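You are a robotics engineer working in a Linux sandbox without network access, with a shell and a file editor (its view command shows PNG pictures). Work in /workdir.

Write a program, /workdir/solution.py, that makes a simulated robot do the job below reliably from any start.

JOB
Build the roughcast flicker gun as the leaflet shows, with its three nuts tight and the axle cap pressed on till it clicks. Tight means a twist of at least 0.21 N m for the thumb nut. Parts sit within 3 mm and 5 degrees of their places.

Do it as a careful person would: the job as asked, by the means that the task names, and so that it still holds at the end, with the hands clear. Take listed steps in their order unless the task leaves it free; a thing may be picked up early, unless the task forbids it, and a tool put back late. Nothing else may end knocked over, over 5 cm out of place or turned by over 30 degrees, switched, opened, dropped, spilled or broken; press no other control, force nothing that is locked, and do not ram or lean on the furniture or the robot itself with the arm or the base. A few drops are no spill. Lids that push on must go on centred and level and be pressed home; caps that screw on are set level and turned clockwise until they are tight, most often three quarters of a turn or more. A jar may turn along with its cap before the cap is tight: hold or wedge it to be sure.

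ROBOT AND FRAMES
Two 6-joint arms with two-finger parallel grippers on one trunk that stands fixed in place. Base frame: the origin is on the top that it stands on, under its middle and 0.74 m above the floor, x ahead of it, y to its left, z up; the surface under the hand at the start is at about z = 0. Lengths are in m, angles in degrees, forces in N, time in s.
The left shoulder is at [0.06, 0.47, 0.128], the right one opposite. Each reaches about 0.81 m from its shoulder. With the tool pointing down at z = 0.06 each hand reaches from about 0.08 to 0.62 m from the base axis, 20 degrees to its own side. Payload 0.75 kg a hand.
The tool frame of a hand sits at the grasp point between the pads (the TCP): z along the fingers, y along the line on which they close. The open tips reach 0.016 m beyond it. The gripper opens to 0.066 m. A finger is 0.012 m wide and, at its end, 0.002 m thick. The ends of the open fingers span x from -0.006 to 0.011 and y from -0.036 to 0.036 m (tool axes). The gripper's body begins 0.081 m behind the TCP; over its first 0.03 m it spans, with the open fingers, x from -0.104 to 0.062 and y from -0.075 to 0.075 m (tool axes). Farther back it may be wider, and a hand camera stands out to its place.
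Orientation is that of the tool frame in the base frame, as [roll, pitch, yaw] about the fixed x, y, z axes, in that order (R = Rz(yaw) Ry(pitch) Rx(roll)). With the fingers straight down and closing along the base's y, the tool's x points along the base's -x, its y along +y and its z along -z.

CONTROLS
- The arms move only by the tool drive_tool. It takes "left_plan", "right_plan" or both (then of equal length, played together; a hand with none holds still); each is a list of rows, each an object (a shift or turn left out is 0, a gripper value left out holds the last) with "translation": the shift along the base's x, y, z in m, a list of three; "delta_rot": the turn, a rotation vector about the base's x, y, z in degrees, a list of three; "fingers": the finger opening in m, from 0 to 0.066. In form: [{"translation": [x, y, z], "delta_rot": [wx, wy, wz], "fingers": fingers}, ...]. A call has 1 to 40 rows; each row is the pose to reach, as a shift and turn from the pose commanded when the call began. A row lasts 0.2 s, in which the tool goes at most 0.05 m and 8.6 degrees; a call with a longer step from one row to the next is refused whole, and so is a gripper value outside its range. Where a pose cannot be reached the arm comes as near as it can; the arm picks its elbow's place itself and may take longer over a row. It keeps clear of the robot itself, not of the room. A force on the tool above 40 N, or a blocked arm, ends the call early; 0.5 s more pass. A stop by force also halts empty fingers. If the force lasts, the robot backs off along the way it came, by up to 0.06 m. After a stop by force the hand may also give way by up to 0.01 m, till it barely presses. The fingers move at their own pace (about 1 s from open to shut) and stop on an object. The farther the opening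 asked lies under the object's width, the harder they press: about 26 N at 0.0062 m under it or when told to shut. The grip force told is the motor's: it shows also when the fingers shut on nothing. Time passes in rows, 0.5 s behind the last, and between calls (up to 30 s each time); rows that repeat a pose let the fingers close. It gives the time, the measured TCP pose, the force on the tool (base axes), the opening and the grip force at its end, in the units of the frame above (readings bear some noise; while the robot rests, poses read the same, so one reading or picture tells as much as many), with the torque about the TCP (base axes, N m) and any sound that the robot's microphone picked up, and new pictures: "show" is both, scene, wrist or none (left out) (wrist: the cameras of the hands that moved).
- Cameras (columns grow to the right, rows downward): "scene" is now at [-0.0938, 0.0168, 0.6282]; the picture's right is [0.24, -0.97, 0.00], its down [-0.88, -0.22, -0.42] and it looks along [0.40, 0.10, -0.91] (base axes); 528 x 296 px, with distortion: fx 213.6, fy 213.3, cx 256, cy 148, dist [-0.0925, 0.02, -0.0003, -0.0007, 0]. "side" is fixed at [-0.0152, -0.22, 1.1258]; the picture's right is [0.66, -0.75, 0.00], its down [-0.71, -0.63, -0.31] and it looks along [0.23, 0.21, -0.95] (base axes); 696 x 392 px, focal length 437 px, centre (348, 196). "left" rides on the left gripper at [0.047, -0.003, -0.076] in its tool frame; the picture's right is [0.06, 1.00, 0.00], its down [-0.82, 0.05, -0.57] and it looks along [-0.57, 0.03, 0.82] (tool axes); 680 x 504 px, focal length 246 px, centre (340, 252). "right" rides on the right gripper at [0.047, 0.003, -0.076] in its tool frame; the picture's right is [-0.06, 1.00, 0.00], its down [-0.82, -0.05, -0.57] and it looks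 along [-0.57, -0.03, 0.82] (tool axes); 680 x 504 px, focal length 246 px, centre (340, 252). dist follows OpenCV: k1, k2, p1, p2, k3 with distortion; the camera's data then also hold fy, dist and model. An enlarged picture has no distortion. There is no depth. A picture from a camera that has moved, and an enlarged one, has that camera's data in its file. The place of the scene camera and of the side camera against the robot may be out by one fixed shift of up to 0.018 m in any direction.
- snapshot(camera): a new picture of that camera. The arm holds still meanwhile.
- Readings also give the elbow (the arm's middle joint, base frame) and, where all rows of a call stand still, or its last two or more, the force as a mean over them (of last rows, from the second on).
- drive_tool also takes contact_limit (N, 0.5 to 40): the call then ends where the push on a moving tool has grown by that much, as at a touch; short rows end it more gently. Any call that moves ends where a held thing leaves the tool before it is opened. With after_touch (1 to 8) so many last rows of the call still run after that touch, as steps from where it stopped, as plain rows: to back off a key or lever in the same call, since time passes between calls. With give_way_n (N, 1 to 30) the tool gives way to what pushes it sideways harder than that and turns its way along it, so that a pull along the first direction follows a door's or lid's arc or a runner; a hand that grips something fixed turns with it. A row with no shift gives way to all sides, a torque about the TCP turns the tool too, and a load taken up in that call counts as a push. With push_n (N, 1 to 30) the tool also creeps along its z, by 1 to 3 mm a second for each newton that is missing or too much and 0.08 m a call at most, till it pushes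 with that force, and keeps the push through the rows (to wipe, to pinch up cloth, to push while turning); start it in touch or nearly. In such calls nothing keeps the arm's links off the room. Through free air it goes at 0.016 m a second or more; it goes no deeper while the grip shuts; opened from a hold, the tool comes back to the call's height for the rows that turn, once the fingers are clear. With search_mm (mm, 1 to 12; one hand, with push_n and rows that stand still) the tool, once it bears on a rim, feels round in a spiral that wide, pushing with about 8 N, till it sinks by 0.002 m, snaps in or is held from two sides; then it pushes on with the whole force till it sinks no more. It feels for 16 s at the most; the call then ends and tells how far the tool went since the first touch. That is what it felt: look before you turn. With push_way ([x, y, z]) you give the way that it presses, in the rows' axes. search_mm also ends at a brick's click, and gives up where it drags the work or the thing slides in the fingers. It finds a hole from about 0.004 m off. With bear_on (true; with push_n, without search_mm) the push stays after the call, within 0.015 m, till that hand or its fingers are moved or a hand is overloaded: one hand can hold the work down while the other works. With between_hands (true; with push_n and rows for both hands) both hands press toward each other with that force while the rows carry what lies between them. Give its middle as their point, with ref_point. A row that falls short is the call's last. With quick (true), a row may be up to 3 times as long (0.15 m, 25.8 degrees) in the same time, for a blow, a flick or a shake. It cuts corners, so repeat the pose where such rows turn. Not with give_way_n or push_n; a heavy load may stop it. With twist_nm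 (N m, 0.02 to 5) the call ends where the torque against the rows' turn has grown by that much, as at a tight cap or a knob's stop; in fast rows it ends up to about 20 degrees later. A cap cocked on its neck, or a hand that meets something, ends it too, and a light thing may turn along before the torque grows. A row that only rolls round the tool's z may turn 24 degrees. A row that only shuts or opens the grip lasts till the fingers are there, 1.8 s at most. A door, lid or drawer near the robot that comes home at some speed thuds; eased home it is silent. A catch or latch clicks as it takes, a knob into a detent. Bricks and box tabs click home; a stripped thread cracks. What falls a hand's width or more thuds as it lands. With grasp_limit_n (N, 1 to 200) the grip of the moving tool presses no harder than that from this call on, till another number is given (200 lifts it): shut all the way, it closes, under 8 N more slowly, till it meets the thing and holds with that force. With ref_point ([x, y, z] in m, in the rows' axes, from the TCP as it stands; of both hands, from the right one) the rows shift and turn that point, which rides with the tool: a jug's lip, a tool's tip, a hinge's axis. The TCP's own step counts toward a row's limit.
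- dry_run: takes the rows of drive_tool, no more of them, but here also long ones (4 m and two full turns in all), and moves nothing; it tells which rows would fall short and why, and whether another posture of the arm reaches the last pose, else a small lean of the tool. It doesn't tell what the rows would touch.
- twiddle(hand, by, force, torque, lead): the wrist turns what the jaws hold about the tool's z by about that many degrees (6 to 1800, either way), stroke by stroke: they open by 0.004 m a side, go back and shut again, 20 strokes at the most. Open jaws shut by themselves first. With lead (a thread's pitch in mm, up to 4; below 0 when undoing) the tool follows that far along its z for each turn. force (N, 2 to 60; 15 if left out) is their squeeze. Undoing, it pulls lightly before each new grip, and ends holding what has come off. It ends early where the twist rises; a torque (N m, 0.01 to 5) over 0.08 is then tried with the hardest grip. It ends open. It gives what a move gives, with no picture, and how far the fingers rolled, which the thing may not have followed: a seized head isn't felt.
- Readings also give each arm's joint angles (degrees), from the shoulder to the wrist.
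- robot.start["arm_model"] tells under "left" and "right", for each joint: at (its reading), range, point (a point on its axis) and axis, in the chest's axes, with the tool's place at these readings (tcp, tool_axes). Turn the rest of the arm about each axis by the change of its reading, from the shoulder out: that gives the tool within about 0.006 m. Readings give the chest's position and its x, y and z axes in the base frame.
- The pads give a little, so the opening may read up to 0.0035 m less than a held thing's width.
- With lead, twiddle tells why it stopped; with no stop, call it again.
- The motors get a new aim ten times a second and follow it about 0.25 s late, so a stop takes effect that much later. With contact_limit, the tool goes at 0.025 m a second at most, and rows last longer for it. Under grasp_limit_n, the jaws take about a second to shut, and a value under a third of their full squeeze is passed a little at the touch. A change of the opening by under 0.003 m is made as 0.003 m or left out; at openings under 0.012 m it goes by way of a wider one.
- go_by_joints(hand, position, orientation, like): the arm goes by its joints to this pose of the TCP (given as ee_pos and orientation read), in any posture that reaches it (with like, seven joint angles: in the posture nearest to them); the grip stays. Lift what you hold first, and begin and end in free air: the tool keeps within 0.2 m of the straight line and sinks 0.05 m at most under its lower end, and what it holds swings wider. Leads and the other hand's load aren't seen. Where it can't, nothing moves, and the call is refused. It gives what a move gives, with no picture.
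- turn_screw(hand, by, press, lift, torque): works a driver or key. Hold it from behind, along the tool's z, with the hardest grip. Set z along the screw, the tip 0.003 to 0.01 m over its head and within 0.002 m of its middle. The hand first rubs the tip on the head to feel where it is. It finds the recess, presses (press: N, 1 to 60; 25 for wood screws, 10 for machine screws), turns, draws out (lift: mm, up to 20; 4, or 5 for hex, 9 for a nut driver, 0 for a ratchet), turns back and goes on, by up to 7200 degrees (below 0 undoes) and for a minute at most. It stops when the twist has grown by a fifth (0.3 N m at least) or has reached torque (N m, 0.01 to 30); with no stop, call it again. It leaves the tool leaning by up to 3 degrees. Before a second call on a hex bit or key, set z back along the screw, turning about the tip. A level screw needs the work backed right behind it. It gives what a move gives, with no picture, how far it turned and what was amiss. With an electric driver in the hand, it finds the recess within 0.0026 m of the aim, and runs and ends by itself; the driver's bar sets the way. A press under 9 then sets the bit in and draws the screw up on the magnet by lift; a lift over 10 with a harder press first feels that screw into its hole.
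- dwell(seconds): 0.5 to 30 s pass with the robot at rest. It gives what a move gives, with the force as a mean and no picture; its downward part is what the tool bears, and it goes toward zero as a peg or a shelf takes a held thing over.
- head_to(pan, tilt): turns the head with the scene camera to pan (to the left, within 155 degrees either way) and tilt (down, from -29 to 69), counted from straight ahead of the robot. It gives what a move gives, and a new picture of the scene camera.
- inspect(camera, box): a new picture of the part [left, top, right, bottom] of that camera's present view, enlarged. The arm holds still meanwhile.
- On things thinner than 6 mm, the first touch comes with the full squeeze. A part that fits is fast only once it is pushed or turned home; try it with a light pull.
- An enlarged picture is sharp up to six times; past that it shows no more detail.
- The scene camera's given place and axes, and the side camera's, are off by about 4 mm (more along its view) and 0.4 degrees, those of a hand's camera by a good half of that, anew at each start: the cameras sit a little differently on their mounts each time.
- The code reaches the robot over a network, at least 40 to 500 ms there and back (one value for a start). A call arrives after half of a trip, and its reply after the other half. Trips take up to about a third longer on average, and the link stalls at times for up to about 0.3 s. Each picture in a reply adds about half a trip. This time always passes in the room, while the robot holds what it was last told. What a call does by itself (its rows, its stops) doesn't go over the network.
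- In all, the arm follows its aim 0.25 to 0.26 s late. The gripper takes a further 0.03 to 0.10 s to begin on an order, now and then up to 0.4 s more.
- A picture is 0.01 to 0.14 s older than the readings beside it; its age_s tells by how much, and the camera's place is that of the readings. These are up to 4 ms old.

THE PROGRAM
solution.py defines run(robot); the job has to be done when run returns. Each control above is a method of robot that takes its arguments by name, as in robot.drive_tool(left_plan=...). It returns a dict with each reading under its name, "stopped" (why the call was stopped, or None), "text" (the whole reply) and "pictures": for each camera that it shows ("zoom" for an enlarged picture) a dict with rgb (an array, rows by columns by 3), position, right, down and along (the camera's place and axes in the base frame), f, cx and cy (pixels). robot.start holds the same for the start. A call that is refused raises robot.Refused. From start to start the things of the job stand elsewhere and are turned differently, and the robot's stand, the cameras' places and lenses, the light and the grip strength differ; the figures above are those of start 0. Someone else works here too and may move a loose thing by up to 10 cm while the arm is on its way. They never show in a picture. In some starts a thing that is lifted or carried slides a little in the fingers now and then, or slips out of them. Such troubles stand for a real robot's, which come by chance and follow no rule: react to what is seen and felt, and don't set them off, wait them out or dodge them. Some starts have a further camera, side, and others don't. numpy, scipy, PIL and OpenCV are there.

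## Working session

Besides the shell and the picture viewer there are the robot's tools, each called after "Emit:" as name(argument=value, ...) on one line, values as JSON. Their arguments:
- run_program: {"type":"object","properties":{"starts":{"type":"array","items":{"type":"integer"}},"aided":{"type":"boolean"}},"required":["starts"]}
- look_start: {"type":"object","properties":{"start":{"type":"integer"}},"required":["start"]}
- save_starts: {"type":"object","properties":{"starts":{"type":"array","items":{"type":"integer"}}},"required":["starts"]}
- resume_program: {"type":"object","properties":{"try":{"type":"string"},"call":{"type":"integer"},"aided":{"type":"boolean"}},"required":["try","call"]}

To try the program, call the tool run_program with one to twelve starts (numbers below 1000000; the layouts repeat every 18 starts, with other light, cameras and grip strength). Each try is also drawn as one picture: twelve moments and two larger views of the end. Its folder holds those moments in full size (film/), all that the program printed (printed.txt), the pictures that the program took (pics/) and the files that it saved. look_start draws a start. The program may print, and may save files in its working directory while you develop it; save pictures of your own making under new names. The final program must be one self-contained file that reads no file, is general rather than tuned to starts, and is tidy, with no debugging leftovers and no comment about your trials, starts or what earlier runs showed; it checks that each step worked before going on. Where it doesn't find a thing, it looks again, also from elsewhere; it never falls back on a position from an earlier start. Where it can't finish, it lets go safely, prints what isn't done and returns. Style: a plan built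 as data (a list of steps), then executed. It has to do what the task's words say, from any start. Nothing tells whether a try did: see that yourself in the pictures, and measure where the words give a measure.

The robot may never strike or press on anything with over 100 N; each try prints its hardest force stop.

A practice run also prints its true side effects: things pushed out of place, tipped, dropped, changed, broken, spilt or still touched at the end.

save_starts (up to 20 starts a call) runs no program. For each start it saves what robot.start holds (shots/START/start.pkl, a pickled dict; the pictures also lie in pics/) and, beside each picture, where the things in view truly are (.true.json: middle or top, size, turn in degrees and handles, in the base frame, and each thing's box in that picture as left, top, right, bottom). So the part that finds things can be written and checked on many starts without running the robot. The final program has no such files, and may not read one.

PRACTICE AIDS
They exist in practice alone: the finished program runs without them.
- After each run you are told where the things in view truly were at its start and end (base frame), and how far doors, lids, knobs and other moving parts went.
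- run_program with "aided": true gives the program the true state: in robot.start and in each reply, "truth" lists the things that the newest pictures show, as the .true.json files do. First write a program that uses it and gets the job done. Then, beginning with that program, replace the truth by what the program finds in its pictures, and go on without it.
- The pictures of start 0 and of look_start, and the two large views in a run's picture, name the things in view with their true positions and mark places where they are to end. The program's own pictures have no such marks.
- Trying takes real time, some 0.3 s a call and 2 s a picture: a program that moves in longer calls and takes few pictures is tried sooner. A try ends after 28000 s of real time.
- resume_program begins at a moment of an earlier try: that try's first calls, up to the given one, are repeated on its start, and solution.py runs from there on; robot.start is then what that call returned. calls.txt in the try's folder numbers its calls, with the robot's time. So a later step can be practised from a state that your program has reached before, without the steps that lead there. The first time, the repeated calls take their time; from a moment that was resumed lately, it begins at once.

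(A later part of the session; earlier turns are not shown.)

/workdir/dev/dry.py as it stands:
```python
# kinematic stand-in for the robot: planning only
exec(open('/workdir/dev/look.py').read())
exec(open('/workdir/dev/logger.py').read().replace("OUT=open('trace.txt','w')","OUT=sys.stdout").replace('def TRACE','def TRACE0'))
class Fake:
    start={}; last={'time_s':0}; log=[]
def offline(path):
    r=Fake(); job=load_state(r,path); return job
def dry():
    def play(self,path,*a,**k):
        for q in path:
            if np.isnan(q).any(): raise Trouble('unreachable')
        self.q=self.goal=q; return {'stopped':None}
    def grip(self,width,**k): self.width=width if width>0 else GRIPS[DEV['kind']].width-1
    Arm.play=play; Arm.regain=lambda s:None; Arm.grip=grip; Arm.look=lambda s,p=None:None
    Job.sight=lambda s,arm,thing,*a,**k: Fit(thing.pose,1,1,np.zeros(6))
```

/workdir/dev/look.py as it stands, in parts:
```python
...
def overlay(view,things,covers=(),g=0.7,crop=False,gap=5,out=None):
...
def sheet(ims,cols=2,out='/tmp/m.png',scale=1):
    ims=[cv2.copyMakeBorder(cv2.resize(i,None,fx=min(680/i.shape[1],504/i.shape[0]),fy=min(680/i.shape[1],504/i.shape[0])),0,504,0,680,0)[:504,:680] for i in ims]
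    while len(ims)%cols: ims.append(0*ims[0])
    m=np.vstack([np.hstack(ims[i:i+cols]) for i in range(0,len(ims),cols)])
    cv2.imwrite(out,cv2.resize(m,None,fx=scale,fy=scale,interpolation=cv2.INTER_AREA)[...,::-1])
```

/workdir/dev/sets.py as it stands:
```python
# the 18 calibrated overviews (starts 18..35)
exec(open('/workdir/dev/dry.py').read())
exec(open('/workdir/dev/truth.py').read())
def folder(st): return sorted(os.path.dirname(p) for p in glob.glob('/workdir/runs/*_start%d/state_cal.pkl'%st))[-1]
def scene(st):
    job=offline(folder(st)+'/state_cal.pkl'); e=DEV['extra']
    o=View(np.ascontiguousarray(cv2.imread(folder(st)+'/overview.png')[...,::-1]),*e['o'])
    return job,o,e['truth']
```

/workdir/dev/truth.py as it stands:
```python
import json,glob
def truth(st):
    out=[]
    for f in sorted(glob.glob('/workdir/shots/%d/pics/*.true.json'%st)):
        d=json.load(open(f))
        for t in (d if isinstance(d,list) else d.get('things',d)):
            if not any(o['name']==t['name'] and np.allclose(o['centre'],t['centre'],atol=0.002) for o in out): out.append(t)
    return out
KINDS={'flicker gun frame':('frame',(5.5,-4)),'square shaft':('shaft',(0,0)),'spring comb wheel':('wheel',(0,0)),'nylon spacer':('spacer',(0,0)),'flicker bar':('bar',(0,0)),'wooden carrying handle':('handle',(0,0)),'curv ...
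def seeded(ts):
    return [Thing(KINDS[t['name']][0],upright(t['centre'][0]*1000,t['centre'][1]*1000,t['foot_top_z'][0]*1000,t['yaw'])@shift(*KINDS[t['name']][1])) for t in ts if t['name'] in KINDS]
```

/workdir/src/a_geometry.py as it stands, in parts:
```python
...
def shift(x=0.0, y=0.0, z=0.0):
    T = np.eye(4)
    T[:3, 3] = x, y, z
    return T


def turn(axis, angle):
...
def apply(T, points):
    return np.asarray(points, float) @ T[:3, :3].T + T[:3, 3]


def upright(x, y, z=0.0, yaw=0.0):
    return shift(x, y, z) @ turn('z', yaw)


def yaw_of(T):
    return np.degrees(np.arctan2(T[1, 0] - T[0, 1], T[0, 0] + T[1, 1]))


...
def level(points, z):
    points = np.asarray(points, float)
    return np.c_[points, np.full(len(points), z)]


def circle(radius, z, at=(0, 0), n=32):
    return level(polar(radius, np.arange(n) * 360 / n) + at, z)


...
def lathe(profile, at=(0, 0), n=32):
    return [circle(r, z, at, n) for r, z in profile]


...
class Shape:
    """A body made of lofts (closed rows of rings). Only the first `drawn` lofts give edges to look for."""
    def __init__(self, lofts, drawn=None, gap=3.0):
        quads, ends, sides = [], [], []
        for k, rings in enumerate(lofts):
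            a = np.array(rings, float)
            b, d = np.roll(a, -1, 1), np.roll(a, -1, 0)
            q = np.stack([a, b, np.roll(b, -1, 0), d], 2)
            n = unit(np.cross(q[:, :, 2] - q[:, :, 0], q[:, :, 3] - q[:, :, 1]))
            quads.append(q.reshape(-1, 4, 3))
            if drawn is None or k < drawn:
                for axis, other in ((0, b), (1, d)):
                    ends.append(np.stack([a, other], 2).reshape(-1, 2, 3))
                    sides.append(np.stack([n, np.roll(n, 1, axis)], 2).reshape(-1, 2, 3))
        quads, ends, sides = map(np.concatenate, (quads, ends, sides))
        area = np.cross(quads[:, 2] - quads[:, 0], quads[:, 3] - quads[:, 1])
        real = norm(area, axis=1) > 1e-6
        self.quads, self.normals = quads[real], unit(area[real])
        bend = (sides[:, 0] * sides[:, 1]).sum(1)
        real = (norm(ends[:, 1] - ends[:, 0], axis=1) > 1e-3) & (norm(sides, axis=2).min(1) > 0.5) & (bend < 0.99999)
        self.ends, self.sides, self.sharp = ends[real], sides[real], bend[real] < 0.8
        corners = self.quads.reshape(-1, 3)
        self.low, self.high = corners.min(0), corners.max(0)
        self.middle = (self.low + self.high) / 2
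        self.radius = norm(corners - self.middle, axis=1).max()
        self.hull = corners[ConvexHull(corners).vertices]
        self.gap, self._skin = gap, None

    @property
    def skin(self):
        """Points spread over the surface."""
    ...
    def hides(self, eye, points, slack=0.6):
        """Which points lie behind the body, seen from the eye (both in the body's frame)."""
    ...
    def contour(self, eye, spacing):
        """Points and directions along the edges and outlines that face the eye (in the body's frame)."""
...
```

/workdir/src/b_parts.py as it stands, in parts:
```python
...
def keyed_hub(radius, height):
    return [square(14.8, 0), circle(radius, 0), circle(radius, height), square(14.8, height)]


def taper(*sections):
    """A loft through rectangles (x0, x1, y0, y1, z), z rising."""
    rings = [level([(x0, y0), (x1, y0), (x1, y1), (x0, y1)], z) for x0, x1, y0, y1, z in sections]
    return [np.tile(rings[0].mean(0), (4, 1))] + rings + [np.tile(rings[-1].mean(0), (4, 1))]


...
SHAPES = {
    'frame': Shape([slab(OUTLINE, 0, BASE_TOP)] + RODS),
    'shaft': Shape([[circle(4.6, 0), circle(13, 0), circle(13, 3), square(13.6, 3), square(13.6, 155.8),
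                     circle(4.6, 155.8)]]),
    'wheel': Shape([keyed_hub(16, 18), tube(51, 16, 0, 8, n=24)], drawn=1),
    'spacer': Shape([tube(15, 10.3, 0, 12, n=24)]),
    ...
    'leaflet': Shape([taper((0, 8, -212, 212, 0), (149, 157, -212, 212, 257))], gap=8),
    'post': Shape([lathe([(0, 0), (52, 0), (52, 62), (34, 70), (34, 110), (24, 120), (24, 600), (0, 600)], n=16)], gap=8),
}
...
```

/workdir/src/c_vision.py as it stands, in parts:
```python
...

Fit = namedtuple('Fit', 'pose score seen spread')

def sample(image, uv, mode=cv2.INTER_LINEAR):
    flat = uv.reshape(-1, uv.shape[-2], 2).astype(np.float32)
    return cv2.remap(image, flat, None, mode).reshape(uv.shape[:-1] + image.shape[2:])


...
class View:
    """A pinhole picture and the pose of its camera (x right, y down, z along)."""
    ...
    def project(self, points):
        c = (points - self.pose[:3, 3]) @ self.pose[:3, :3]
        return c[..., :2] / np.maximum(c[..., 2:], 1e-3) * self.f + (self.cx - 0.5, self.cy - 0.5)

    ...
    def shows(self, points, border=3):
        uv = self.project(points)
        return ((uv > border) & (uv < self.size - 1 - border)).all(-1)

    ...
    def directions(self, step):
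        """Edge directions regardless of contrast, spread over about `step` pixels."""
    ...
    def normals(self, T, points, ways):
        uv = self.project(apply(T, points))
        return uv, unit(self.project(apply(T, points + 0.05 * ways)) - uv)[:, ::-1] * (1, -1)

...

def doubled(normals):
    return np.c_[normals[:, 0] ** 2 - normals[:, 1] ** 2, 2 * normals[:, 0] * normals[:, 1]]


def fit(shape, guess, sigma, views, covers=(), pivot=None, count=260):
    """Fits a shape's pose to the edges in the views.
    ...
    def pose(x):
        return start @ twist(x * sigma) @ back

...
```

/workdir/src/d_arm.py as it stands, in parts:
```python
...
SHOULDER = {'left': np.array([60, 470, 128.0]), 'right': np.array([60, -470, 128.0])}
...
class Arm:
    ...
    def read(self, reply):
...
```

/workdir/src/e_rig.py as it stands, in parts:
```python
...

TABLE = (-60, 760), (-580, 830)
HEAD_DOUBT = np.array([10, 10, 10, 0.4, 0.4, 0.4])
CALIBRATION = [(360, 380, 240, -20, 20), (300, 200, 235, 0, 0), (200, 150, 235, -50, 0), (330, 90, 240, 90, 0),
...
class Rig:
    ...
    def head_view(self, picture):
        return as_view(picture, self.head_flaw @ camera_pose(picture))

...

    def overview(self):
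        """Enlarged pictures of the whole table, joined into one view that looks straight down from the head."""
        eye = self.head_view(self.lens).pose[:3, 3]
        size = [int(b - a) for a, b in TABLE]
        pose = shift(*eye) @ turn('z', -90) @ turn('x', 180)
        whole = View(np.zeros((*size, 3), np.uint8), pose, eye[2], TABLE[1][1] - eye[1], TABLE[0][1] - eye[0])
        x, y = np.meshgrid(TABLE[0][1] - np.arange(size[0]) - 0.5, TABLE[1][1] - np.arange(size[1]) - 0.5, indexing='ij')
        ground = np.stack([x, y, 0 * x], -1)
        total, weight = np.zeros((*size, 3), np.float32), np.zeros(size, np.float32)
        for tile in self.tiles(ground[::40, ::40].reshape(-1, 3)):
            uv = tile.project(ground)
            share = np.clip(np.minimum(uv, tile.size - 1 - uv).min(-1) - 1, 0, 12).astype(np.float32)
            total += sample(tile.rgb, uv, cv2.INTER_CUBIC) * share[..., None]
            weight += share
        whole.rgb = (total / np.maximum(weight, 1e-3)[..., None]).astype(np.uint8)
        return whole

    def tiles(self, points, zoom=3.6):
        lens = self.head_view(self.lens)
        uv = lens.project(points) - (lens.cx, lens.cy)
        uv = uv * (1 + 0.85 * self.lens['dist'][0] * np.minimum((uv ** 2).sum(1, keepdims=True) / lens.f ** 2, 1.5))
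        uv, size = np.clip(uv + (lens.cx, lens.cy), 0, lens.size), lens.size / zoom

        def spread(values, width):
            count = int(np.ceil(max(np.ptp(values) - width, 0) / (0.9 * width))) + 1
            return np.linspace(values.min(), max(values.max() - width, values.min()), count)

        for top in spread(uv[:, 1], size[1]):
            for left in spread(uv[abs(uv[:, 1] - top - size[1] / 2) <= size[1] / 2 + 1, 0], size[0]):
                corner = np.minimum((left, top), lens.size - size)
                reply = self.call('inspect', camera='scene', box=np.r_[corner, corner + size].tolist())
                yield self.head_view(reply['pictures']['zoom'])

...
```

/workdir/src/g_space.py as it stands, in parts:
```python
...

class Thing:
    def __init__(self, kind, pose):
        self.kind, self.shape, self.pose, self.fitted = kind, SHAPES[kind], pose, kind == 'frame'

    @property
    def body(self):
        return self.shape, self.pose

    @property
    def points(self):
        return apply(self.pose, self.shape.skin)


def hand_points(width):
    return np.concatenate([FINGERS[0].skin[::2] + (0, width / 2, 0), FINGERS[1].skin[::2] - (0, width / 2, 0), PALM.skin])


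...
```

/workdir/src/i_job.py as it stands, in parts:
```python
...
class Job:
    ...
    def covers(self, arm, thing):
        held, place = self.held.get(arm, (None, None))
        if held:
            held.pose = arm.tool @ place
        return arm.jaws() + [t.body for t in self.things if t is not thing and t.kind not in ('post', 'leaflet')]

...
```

View /tmp/m.png

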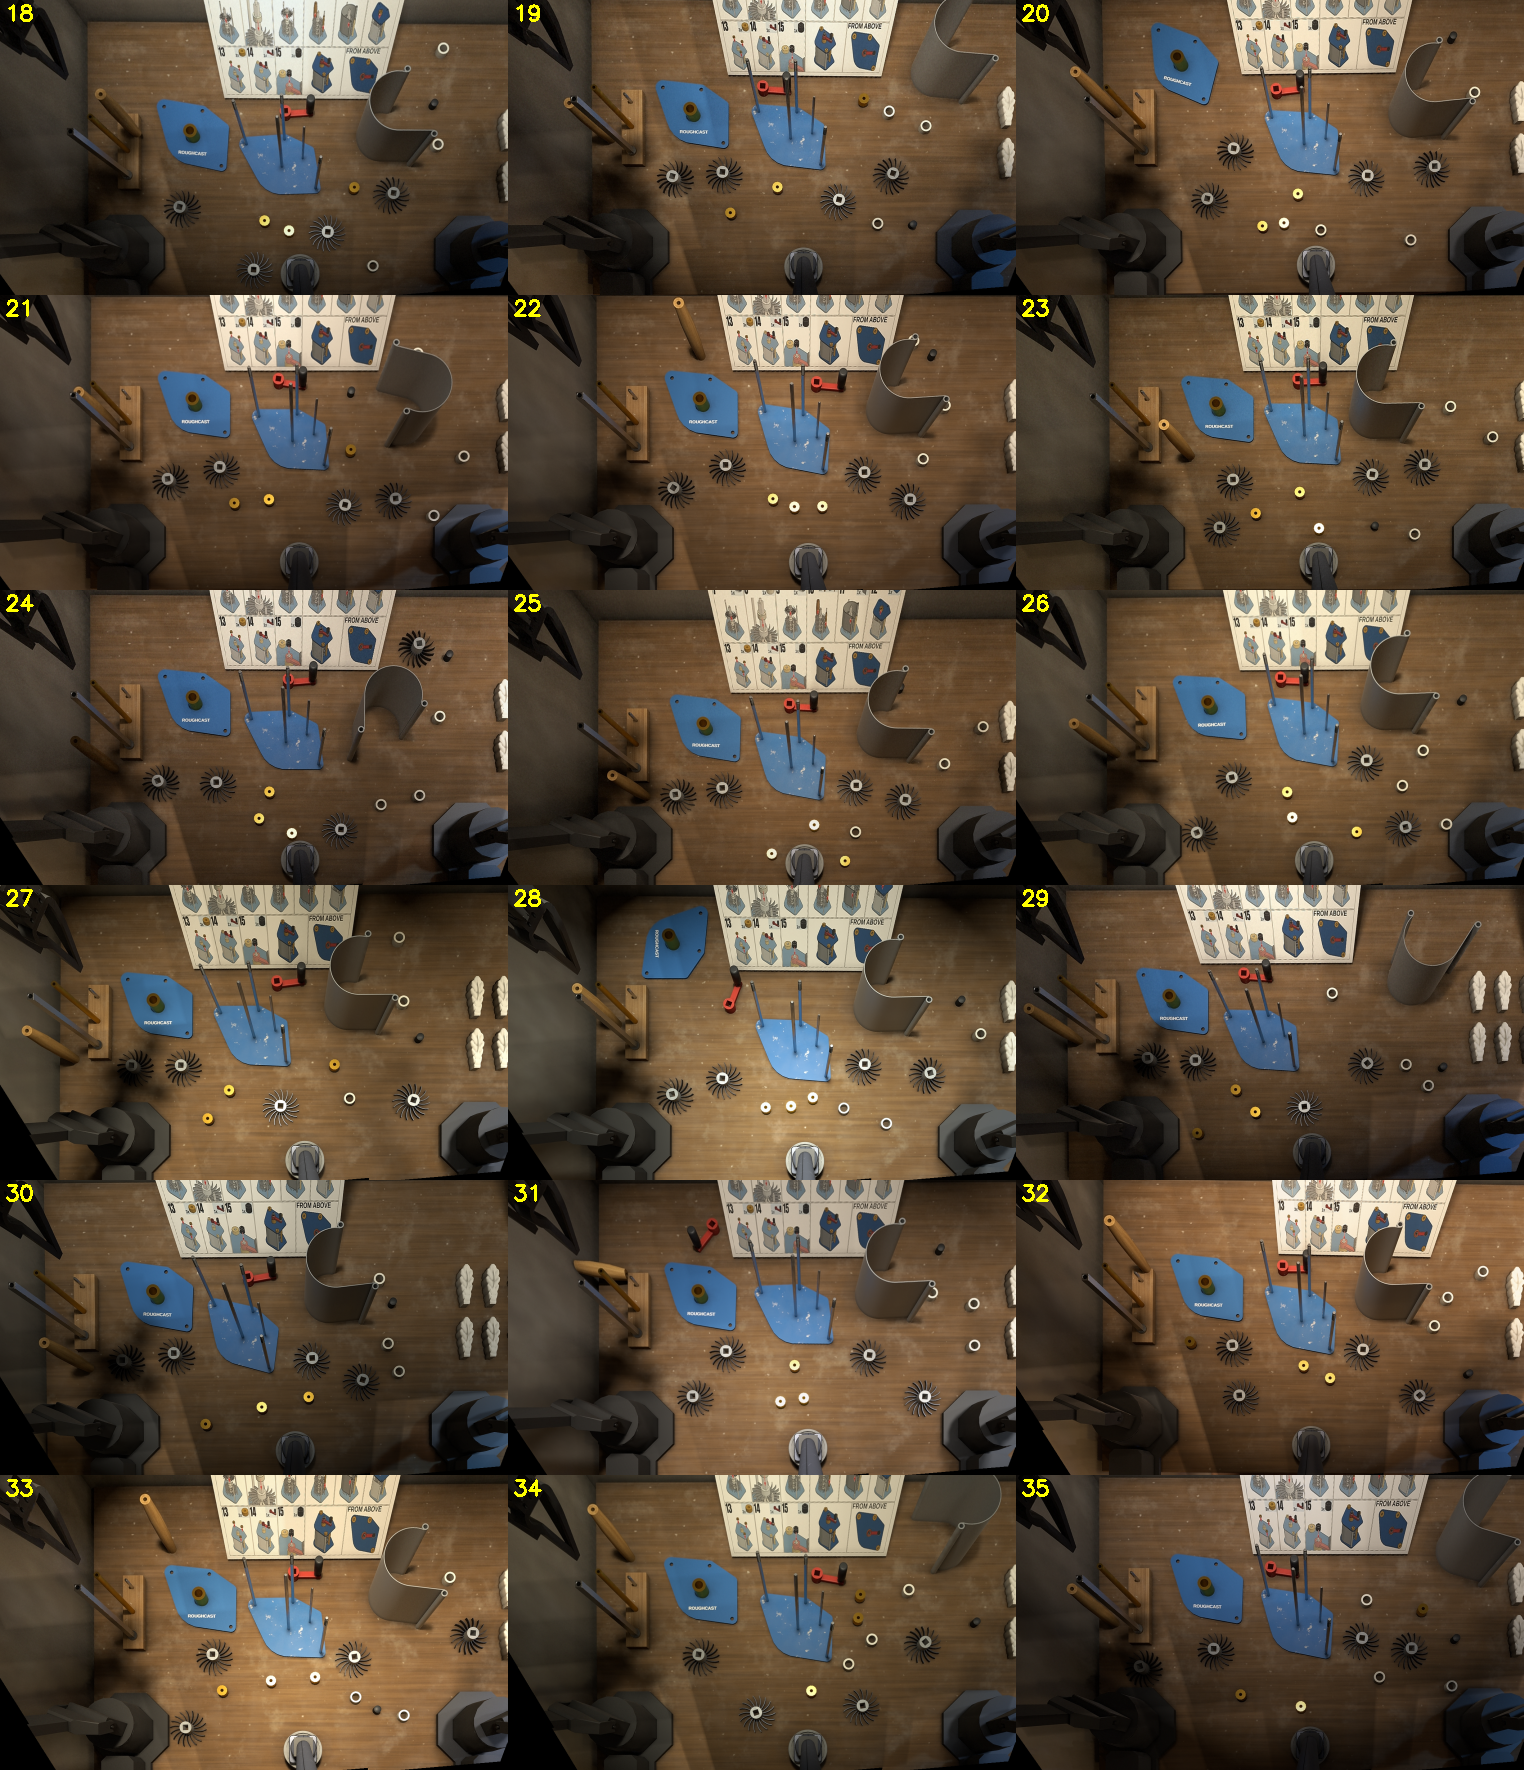

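```bash
cd /workdir && cat > /tmp/t2.py <<'E'
exec(open('/workdir/dev/sets.py').read())
from collections import defaultdict
S=defaultdict(list); W=[]
def feat(rgb):
    l=np.log(rgb.astype(float)+4); return np.stack([l[...,0]-l[...,1],l[...,2]-l[...,1],l[...,1]],-1)
for st in range(18,36):
    job,o,ts=scene(st); things=seeded(ts); F=feat(cv2.GaussianBlur(o.rgb,(0,0),1)).astype(np.float32)
    pts=level([(x,y) for x in range(80,480,10) for y in range(-400,400,10)],0)
    wood=np.median(sample(F,o.project(pts)[None])[0],0); W.append(wood)
    for t in things:
        if st==31 and t.kind=='handle': continue
        cov=[u.body for u in things if u is not t]
        f=fit(t.shape,t.pose,(2,2,0.3,0.1,0.1,2),[o],cov)
        sh=t.shape if t.kind!='wheel' else Shape([keyed_hub(16,18)])
        P=sh.skin; P=P[~sh.hides(apply(inv(f.pose),o.pose[:3,3]),P)]; P=apply(f.pose,P); P=P[o.shows(P)]
        c=np.median(sample(F,o.project(P)[None,:30000])[0],0)
        ring=apply(f.pose,circle(t.shape.radius+10,0)); ring=ring[o.shows(ring)]; loc=np.median(sample(F,o.project(ring)[None])[0],0)
        S[t.kind].append(np.r_[c-wood,c[2]-loc[2],f.score,f.seen,norm((f.pose-t.pose)[:2,3])])
print('wood',np.percentile(W,[0,50,100],axis=0).T.ravel())
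for k,v in S.items():
    v=np.array(v); print(k.ljust(7),len(v),' | '.join('%s %.2f %.2f %.2f'%(n,*np.percentile(v[:,i],[0,50,100])) for i,n in enumerate('a b l lloc sc seen d'.split())))
E
python3 /tmp/t2.py
```

```text
wood [ 0.22  0.27  0.32 -0.43 -0.38 -0.34  4.02  4.42  4.8 ]
frame   18 a -0.63 -0.61 -0.55 | b 0.61 0.64 0.68 | l 0.18 0.39 0.45 | lloc 0.21 0.32 0.38 | sc 0.81 0.85 0.87 | seen 0.97 1.00 1.02 | d 0.71 3.37 6.31
shaft   18 a -0.07 -0.03 0.03 | b -0.04 0.05 0.11 | l -0.93 -0.61 -0.32 | lloc -0.56 -0.33 0.07 | sc 0.71 0.75 0.81 | seen 0.98 1.00 1.01 | d 0.31 2.94 6.37
wheel   72 a -0.23 -0.19 -0.17 | b 0.22 0.26 0.32 | l -1.07 -0.27 0.42 | lloc -0.55 -0.25 0.55 | sc 0.76 0.83 0.86 | seen 0.92 1.00 1.14 | d 0.32 3.03 6.25
spacer  54 a -0.19 -0.17 -0.12 | b 0.12 0.17 0.28 | l -0.42 0.16 0.48 | lloc -0.21 0.22 0.57 | sc 0.68 0.80 0.93 | seen 0.21 1.00 1.01 | d 0.17 3.36 7.71
bar     18 a 0.13 0.16 0.22 | b -0.91 -0.74 -0.64 | l -0.74 -0.50 -0.30 | lloc -0.44 -0.31 -0.25 | sc 0.78 0.81 0.84 | seen 0.98 0.99 1.01 | d 0.40 3.20 6.48
handle  17 a 0.03 0.08 0.16 | b -0.42 -0.28 -0.11 | l -0.98 -0.32 0.00 | lloc -0.47 -0.08 0.35 | sc 0.66 0.81 0.86 | seen 0.58 1.00 1.02 | d 0.09 3.14 6.78
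hood    18 a -0.16 -0.10 -0.08 | b 0.11 0.14 0.22 | l -0.53 -0.33 -0.03 | lloc -0.57 -0.38 -0.14 | sc 0.67 0.72 0.75 | seen 0.65 0.99 1.02 | d 0.58 2.78 5.95
plate   18 a -0.81 -0.76 -0.74 | b 0.69 0.70 0.72 | l -0.38 0.29 0.48 | lloc 0.10 0.20 0.25 | sc 0.81 0.86 0.88 | seen 0.99 1.00 1.04 | d 0.86 2.91 6.21
crank   18 a 0.15 0.41 0.53 | b 0.04 0.12 0.15 | l -1.35 -0.62 -0.29 | lloc -1.04 -0.87 -0.61 | sc 0.61 0.66 0.72 | seen 0.75 0.93 1.01 | d 0.92 3.55 7.06
nut     36 a -0.20 -0.11 0.10 | b -0.79 -0.36 0.23 | l -0.47 0.46 0.81 | lloc -0.31 0.47 0.96 | sc 0.66 0.71 0.82 | seen 0.98 1.00 1.02 | d 0.29 2.97 6.49
```

```bash
cd /workdir && python3 - <<'E'
p='src/e_rig.py'; s=open(p).read()
a=s.index('    def overview(self):'); b=s.index('        lens = self.head_view(self.lens)\n        uv = lens.project(points)')
s=s[:a]+'''    def overview(self):
        """The whole table as the head sees it."""
        return from_above(list(self.tiles(table_points(40).reshape(-1, 3))))

    def tiles(self, points, zoom=3.6):
'''+s[b:]
s=s.replace("TABLE = (-60, 760), (-580, 830)\n","")
open(p,'w').write(s)
p='src/c_vision.py'; s=open(p).read()
s=s.replace("Fit = namedtuple(","TABLE = (-60, 840), (-680, 840)\nFit = namedtuple(",1)
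s=s.replace('''def doubled(normals):''','''def table_points(gap):
    x, y = np.meshgrid(*[np.arange(high - gap / 2, low, -gap) for low, high in TABLE], indexing='ij')
    return np.stack([x, y, 0 * x], -1)


def from_above(views):
    """Joins views from one place into one that looks straight down from there, with 1 mm a pixel on the table."""
    eye, ground = views[0].pose[:3, 3], table_points(1)
    total, weight = np.zeros(ground.shape, np.float32), np.zeros(ground.shape[:2], np.float32)
    for view in views:
        uv = view.project(ground)
        share = np.clip(np.minimum(uv, view.size - 1 - uv).min(-1) - 1, 0, 12).astype(np.float32)
        total += sample(view.rgb, uv, cv2.INTER_CUBIC) * share[..., None]
        weight += share
    return View((total / np.maximum(weight, 1e-3)[..., None]).astype(np.uint8), shift(*eye) @ turn('z', -90) @ turn('x', 180),
                eye[2], TABLE[1][1] - eye[1], TABLE[0][1] - eye[0])


def doubled(normals):''',1)
open(p,'w').write(s)
p='src/a_geometry.py'; s=open(p).read()
s=s.replace('''        self.hull = corners[ConvexHull(corners).vertices]
''','''        self.hull = corners[ConvexHull(corners).vertices]
        size = norm(area, axis=1) * (np.arange(len(area)) < count)
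        faces = quads[np.searchsorted(np.cumsum(size), (np.arange(40) + 0.5) / 40 * size.sum())]
        self.dots = (faces * np.random.default_rng(0).dirichlet((3, 3, 3, 3), 40)[..., None]).sum(1)
''')
s=s.replace('''        quads, ends, sides = map(np.concatenate, (quads, ends, sides))
''','''        count = sum(map(len, quads[:drawn]))
        quads, ends, sides = map(np.concatenate, (quads, ends, sides))
''')
open(p,'w').write(s)
p='src/g_space.py'; s=open(p).read()
a=s.index('class Thing:'); b=s.index('def hand_points')
thing=s[a:b]; s=s[:a]+s[b:]; open(p,'w').write(s)
open('src/f_survey.py','w').write('''# ---------------------------------------------------------------- finding the parts

Look = namedtuple('Look', 'count tint slack step symmetry')
LOOKS = {
    'leaflet': Look(1, (-0.15, 0.2), 0.1, 5, 0),
    'frame': Look(1, (-0.6, 0.62), 0.2, 5, 360),
    'plate': Look(1, (-0.74, 0.7), 0.2, 5, 360),
    'hood': Look(1, (-0.12, 0.16), 0.08, 5, 360),
    'rack': Look(1, (0.0, -0.05), 0.1, 3, 0),
    'crank': Look(1, (0.9, 0.1), 0.35, 3, 360),
    'wheel': Look(4, (-0.19, 0.26), 0.1, 2, 90),
    'spacer': Look(3, (-0.17, 0.18), 0.1, 2, 0),
    'shaft': Look(1, (-0.03, 0.05), 0.15, 2, 90),
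    'handle': Look(1, (0.08, -0.28), 0.13, 2, 0),
    'bar': Look(1, (0.16, -0.72), 0.25, 2, 0),
    'nut': Look(3, (-0.1, -0.35), 0.5, 2, 0),
    'cap': Look(1, (-0.2, 0.25), 0.13, 2, 0),
}


'''+thing+'''def tints(view):
    """The colour of each pixel of a view from above, set against the colour of the table's wood."""
    if 'tints' not in view.cache:
        soft = np.log(cv2.GaussianBlur(view.rgb.astype(np.float32), (0, 0), 1) + 4)
        hue, ground = soft[..., ::2] - soft[..., 1:2], table_points(1)[:soft.shape[0], :soft.shape[1]]
        wood = (abs(ground[..., 0] - 330) < 280) & (abs(ground[..., 1]) < 480) & (soft[..., 1] > np.log(35)) & (hue[..., 0] > hue[..., 1])
        view.cache['tints'] = hue - np.median(hue[wood], 0)
    return view.cache['tints']


def likeness(view, kind):
    look = LOOKS[kind]
    return np.exp(-0.5 * ((tints(view) - look.tint) ** 2).sum(2) / look.slack ** 2).astype(np.float32)


def bare(view, bodies):
    """Which pixels none of the bodies covers."""
    mask = view.rgb.any(2).astype(np.uint8)
    for shape, pose in bodies:
        corners = apply(pose, shape.quads)
        for quad in view.project(corners[corners[..., 2].max(1) < view.pose[2, 3] - 20]):
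            cv2.fillConvexPoly(mask, np.round(quad).astype(np.int32), 0)
    return cv2.erode(mask, np.ones((3, 3))).astype(np.float32)


def scan(view, kind, rests, bodies):
    """Rates all places on the table for a part in each of its resting poses, and gives the best poses in turn."""
    shape, step, mask = SHAPES[kind], LOOKS[kind].step, bare(view, bodies)
    field, base = view.directions(step)
    field = field * cv2.resize(mask, field.shape[1::-1], interpolation=cv2.INTER_AREA)[..., None]
    colour = likeness(view, kind) * mask
    grid = np.array(list(itertools.product(np.arange(-20, 20) * step, repeat=2)), np.float32)
    rated = []

    def slid(points, grid):
        uv = view.project(points)
        slopes = np.stack([view.project(points + d) - uv for d in np.eye(3)[:2]]).reshape(2, -1)
        return uv.astype(np.float32) + (grid @ slopes.astype(np.float32)).reshape(len(grid), -1, 2)

    for centre, rest in itertools.product(table_points(40 * step).reshape(-1, 3), rests):
        T = shift(*centre) @ rest
        if sample(colour, slid(apply(T, shape.dots), grid[::7])).mean(1).max() < 0.15:
            continue
        points, ways = shape.contour(apply(inv(T), view.pose[:3, 3]), shape.radius / 9)
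        edges = sample(field, (slid(apply(T, points), grid) + 0.5) / base - 0.5).reshape(len(grid), -1)
        score = edges @ doubled(view.normals(T, points, ways)[1]).ravel() / len(points) * np.sqrt(step)
        score = (score + 0.3 * sample(colour, slid(apply(T, shape.dots), grid)).mean(1)).reshape(40, 40)
        peaks = np.flatnonzero(score == cv2.dilate(score, np.ones((13, 13))))
        rated += [(score.flat[k], shift(*grid[k]) @ T) for k in peaks]
    tried = []
    for score, T in sorted(rated, key=lambda r: -r[0]):
        if all(norm(apply(T, shape.middle) - other) > 4 * step for other in tried):
            tried.append(apply(T, shape.middle))
            yield score, T
''')
E
cat > /tmp/t2.py <<'E'
exec(open('/workdir/dev/sets.py').read())
TABLE=(-60, 760), (-580, 830)
for st in map(int,sys.argv[1:]):
    job,o,ts=scene(st); tr=seeded(ts); things=[Thing('post',np.eye(4))]
    for kind,look in LOOKS.items():
        t=time.time(); sh=SHAPES[kind]
        yaws=np.arange(0,look.symmetry,{'wheel':22.5,'shaft':30}.get(kind,7.5)) if look.symmetry else [-90 if kind=='rack' else 0]
        rests=[upright(0,0,14 if kind in('shaft','bar') else 0,y) for y in yaws]
        out=[]; good=[]
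        for s,T in itertools.islice(scan(o,kind,rests,[u.body for u in things]),look.count+3):
            f=fit(sh,T,(look.step,look.step,0.2,0.1,0.1,{'wheel':10,'shaft':12,'nut':10}.get(kind,3)),[o],[u.body for u in things])
            d=min([norm((u.pose-f.pose)[:2,3]) for u in tr if u.kind==kind]+[999])
            c=sample(likeness(o,kind),o.project(apply(f.pose,sh.dots))[None]).mean()
            out.append('%s%.2f/%.2f/%.1f/%.2f'%('*' if d<9 else '',s,f.score,f.seen,c)); good.append((f.score*min(f.seen*2,1)+0.2*c,f.pose))
        for s,T in sorted(good,key=lambda g:-g[0])[:look.count]: things.append(Thing(kind,T))
        print(st,kind.ljust(7),'%.1fs'%(time.time()-t),*out)
    cv2.imwrite('/tmp/m.png',overlay(o,[u.body for u in things])[...,::-1])
E
python3 /tmp/t2.py 35
```

```text
35 leaflet 0.5s 0.43/0.21/0.6/0.45 0.42/0.15/0.6/0.56 0.42/0.28/0.4/0.57 0.42/0.12/0.7/0.67
35 frame   1.6s 0.85/0.39/1.0/0.46 0.67/0.22/0.9/0.16 0.63/0.19/0.7/0.40 0.58/0.16/0.9/0.14
35 plate   0.7s 0.66/0.21/0.9/0.23 0.57/0.20/0.9/0.32 0.52/0.19/1.0/0.11 0.51/0.16/0.8/0.32
35 hood    4.5s 0.74/0.25/1.0/0.06 0.73/0.33/0.7/0.26 0.68/0.29/1.0/0.07 0.67/0.24/1.0/0.14
35 rack    0.4s 1.06/0.59/1.0/0.67 0.76/0.42/1.0/0.76 0.69/0.39/1.0/0.71 0.62/0.35/1.0/0.65
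35 crank   0.5s
35 wheel   1.0s *1.35/0.84/1.0/0.66 *1.29/0.86/0.9/0.64 *1.12/0.82/1.0/0.79 *1.09/0.83/1.0/0.62 0.93/0.39/1.0/0.55 0.93/0.42/1.0/0.47 0.69/0.37/1.0/0.03
35 spacer  0.6s *1.48/0.80/1.0/0.61 *1.44/0.75/1.0/0.64 0.60/0.46/1.0/0.01 0.56/0.18/1.0/0.95 0.54/0.21/1.0/0.81 0.53/0.18/1.0/0.94
35 shaft   1.2s *0.87/0.78/1.0/0.44 0.85/0.54/1.0/0.35 0.72/0.39/1.0/0.35 0.65/0.33/1.0/0.64
35 handle  0.3s *0.86/0.78/1.0/0.70 0.61/0.38/1.0/0.11 0.58/0.22/0.8/0.55 0.52/0.27/0.8/0.58
35 bar     0.2s *0.92/0.83/1.0/0.26 0.91/0.50/1.0/0.47 0.72/0.40/1.0/0.40 0.60/0.31/1.0/0.28
35 nut     0.8s *1.30/0.68/1.0/0.70 0.75/0.38/1.0/0.60 0.56/0.24/1.0/0.69 0.51/0.26/1.0/0.76 0.49/0.23/1.0/0.72 0.48/0.25/1.0/0.52
35 cap     0.5s 0.75/0.34/1.0/0.65 0.73/0.44/1.0/0.84 0.71/0.32/1.0/0.81 0.71/0.33/1.0/0.84
```

View /tmp/m.png

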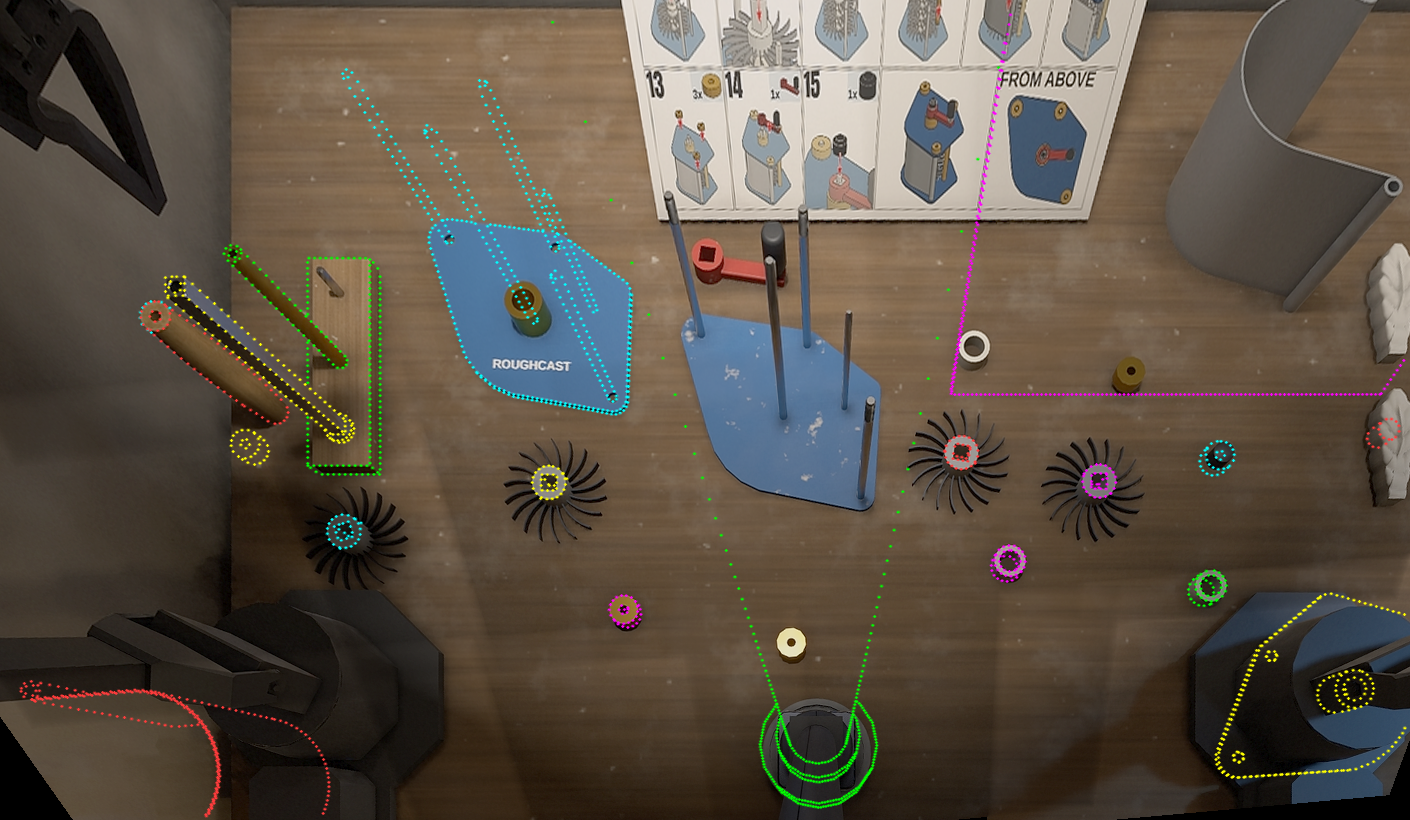

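```bash
cd /workdir && python3 - <<'E'
p='src/b_parts.py'; s=open(p).read()
s=s.replace('''(34, 110), (24, 120), (24, 600), (0, 600)], n=16)], gap=8),''','''(34, 110), (0, 120)], n=16),
                   taper((-24, 24, -24, 24, 110), (-150, -100, -24, 24, 500))], gap=8),''')
s+='''STAND = Shape([lathe([(0, 0), (112, 0), (112, 22), (75, 70), (75, 190), (0, 190)], n=12)])
'''
open(p,'w').write(s)
p='/tmp/t2.py'; s=open(p).read()
s=s.replace("things=[Thing('post',np.eye(4))]","things=[Thing('post',np.eye(4))]; rob=[(STAND,shift(*p[:2])) for p in SHOULDER.values()]").replace("[u.body for u in things]),look","rob+[u.body for u in things]),look").replace("[o],[u.body","[o],rob+[u.body")
open(p,'w').write(s)
E
python3 /tmp/t2.py 21 30 35
```

```text
21 leaflet 0.6s 0.82/0.89/0.4/0.19 0.62/0.25/1.0/0.06 0.54/0.25/1.0/0.06 0.50/0.59/0.4/0.20
21 frame   1.4s *1.69/0.82/1.0/0.77 0.85/0.39/1.0/0.51 0.84/0.24/1.0/0.82 *0.79/0.82/1.0/0.77
21 plate   1.1s *2.02/0.86/1.0/0.81 0.79/0.21/1.0/0.82 0.68/0.25/1.0/0.54 0.68/0.21/1.0/0.53
21 hood    5.7s *1.74/0.67/1.0/0.65 0.72/0.23/1.0/0.01 *0.71/0.25/1.0/0.50 0.70/0.31/0.8/0.45
21 rack    0.5s 1.14/0.58/1.0/0.68 0.83/0.42/1.0/0.77 0.67/0.34/1.0/0.91 0.63/0.33/1.0/0.91
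21 crank   1.0s *0.82/0.61/1.0/0.39 *0.56/0.37/1.0/0.27 *0.56/0.31/0.9/0.32 *0.50/0.48/0.6/0.29
21 wheel   0.9s *1.50/0.81/1.0/0.67 *1.49/0.85/1.0/0.76 *1.44/0.81/0.9/0.69 *1.33/0.83/1.0/0.62 1.08/0.48/0.9/0.52 0.87/0.42/1.0/0.50 0.68/0.40/1.0/0.10
21 spacer  0.6s *1.40/0.82/1.0/0.71 *1.23/0.78/1.0/0.56 *0.67/0.31/1.0/0.76 0.57/0.16/1.0/0.94 0.56/0.17/1.0/0.96 0.53/0.28/1.0/0.21
21 shaft   1.6s *0.96/0.76/1.0/0.54 0.86/0.53/0.9/0.40 0.72/0.33/1.0/0.71 0.70/0.31/1.0/0.60
21 handle  0.3s *0.68/0.83/0.5/0.49 0.61/0.39/1.0/0.13 0.58/0.32/0.9/0.13 0.53/0.38/1.0/0.12
21 bar     0.3s 0.91/0.54/1.0/0.45 *0.89/0.82/1.0/0.26 0.73/0.38/1.0/0.33 0.40/0.35/1.0/0.02
21 nut     0.9s 1.32/0.74/1.0/0.56 *1.26/0.65/1.0/0.79 *1.25/0.70/1.0/0.67 0.78/0.31/1.0/0.64 0.53/0.25/1.0/0.54 0.53/0.23/1.0/0.59
21 cap     0.4s 1.46/0.89/1.0/0.54 0.75/0.36/1.0/0.66 0.64/0.28/1.0/0.61 0.63/0.26/1.0/0.79
30 leaflet 0.4s 0.63/0.74/0.4/0.21 0.45/0.51/0.4/0.21 0.44/0.20/0.9/0.04 0.44/0.27/0.7/0.09
30 frame   1.6s *1.94/0.86/1.0/0.75 0.76/0.36/1.0/0.48 0.74/0.25/1.0/0.65 0.72/0.37/0.9/0.01
30 plate   1.0s *1.72/0.85/1.0/0.81 0.78/0.21/1.0/0.60 0.78/0.21/1.0/0.84 0.68/0.24/1.0/0.00
30 hood    5.3s *1.39/0.75/1.0/0.57 0.98/0.28/1.0/0.29 0.74/0.30/1.0/0.05 0.72/0.26/1.0/0.03
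30 rack    0.4s 1.16/0.59/1.0/0.70 0.84/0.42/1.0/0.78 0.68/0.30/1.0/0.91 0.57/0.29/1.0/0.41
30 crank   1.1s *0.96/0.67/0.9/0.45 0.53/0.38/0.9/0.26 0.50/0.43/0.7/0.08 0.41/0.30/1.0/0.09
30 wheel   0.9s *1.38/0.82/1.0/0.64 *1.15/0.85/1.0/0.69 *1.15/0.85/1.0/0.68 0.94/0.40/1.0/0.46 *0.93/0.78/1.0/0.78 0.92/0.41/1.0/0.52 0.85/0.45/1.0/0.58
30 spacer  0.6s *1.52/0.81/1.0/0.73 *1.35/0.80/1.0/0.73 *1.17/0.84/0.9/0.73 0.60/0.33/1.0/0.24 0.60/0.44/1.0/0.00 0.59/0.28/1.0/0.79
30 shaft   1.2s *0.98/0.80/1.0/0.50 0.92/0.59/0.8/0.33 0.73/0.48/0.8/0.27 0.72/0.62/0.8/0.37
30 handle  0.3s *1.22/0.79/1.0/0.57 0.69/0.40/1.0/0.17 0.61/0.41/1.0/0.13 0.60/0.42/1.0/0.15
30 bar     0.2s *1.02/0.84/1.0/0.24 1.00/0.53/1.0/0.43 0.91/0.58/1.0/0.34 0.59/0.29/1.0/0.34
30 nut     0.9s *1.41/0.67/1.0/0.93 *1.30/0.65/1.0/0.82 1.23/0.72/1.0/0.69 0.83/0.34/1.0/0.63 0.54/0.24/0.9/0.84 0.53/0.28/1.0/0.56
30 cap     0.4s 1.50/0.89/1.0/0.59 0.76/0.39/1.0/0.94 0.71/0.36/1.0/0.98 0.70/0.37/1.0/0.70
35 leaflet 0.4s 0.77/0.92/0.4/0.18 0.65/0.25/1.0/0.06 0.62/0.29/1.0/0.07 0.62/0.27/1.0/0.19
35 frame   1.4s *1.47/0.84/1.0/0.75 0.90/0.37/1.0/0.71 0.85/0.39/1.0/0.46 *0.77/0.38/1.0/0.77
35 plate   1.3s *1.99/0.86/1.0/0.81 0.76/0.21/1.0/0.80 *0.73/0.25/1.0/0.73 0.67/0.21/1.0/0.57
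35 hood    5.7s *1.57/0.72/0.8/0.56 0.82/0.26/1.0/0.22 0.74/0.25/1.0/0.06 0.67/0.24/1.0/0.14
35 rack    0.5s 1.06/0.59/1.0/0.67 0.76/0.42/1.0/0.76 0.69/0.39/1.0/0.71 0.62/0.35/1.0/0.65
35 crank   1.1s *1.02/0.67/1.0/0.49 *0.54/0.34/1.0/0.31 0.52/0.40/0.9/0.23 *0.49/0.43/0.8/0.32
35 wheel   1.0s *1.35/0.84/1.0/0.66 *1.29/0.86/0.9/0.64 *1.12/0.82/1.0/0.79 *1.09/0.83/1.0/0.62 1.00/0.42/1.0/0.43 0.93/0.39/1.0/0.55 0.93/0.42/1.0/0.47
35 spacer  0.6s *1.48/0.80/1.0/0.61 *1.45/0.82/1.0/0.62 *1.44/0.75/1.0/0.64 0.77/0.34/1.0/0.14 0.64/0.40/1.0/0.00 0.60/0.46/1.0/0.01
35 shaft   1.3s *0.87/0.78/1.0/0.44 0.85/0.54/1.0/0.35 0.72/0.39/1.0/0.35 0.68/0.33/1.0/0.64
35 handle  0.3s *1.32/0.78/1.0/0.70 0.66/0.22/0.9/0.56 0.66/0.43/0.9/0.20 0.61/0.38/1.0/0.11
35 bar     0.2s *0.92/0.83/1.0/0.26 0.91/0.50/1.0/0.47 0.72/0.40/1.0/0.40 0.60/0.31/1.0/0.28
35 nut     0.9s *1.33/0.70/1.0/0.77 *1.30/0.68/1.0/0.70 1.30/0.78/1.0/0.48 0.75/0.38/1.0/0.60 0.73/0.35/1.0/0.56 0.51/0.26/1.0/0.76
35 cap     0.5s 1.42/0.87/1.0/0.67 0.75/0.34/1.0/0.65 0.73/0.44/1.0/0.84 0.73/0.36/1.0/0.97
```

```bash
cd /workdir && cat > /tmp/t3.py <<'E'
exec(open('/workdir/dev/sets.py').read())
TABLE=(-60, 760), (-580, 830)
ims=[]
for st in (21,30,35):
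    job,o,ts=scene(st); T=upright(380,560 if st==30 else 460,0,-90)
    f=fit(SHAPES['rack'],T,(4,4,0.1,0.1,0.1,2),[o]); print(f.pose[:3,3],yaw_of(f.pose),f.score)
    ims.append(overlay(o,[(SHAPES['rack'],f.pose)],crop=True,gap=8))
sheet(ims,3,scale=0.7)
for st in range(18,36):
    job,o,ts=scene(st); t=tints(o); g=t[...,1]-t[...,0]; L=np.log(o.rgb.astype(float).mean(2)+4)
    out=[]
    for prof,hi,lo in ((np.median(g[110:560],0),830,450),(np.median(np.c_[g[:,270:560],g[:,1150:]],1),760,560)):
        d=np.convolve(prof,np.r_[-np.ones(10),np.ones(10)]/10,'same'); d=d[10:hi-lo]; k=d.argmax(); out+=[hi-k-10,d[k].round(2)]
    print(st,*out,end=' | ')
E
python3 /tmp/t3.py
```

```text
[382.53 461.34  -0.01] -90.15869032051896 0.5837713685812561
[382.9  560.71  -0.01] -89.95354416926067 0.5982850085687511
[376.96 462.51  -0.01] -90.05464523299634 0.5937447866870152
18 586 0.33 699 0.24 | 19 597 0.32 745 0.08 | 20 586 0.28 634 0.02 | 21 578 0.31 750 0.14 | 22 583 0.31 750 0.09 | 23 571 0.32 750 0.13 | 24 579 0.34 745 0.24 | 25 580 0.32 679 0.24 | 26 578 0.33 742 0.24 | 27 663 0.3 733 0.17 | 28 585 0.33 725 0.2 | 29 688 0.27 747 0.27 | 30 703 0.32 750 0.23 | 31 578 0.32 750 0.17 | 32 589 0.32 744 0.07 | 33 570 0.31 737 0.19 | 34 585 0.33 741 0.26 | 35 599 0.34 750 0.24 | 
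```

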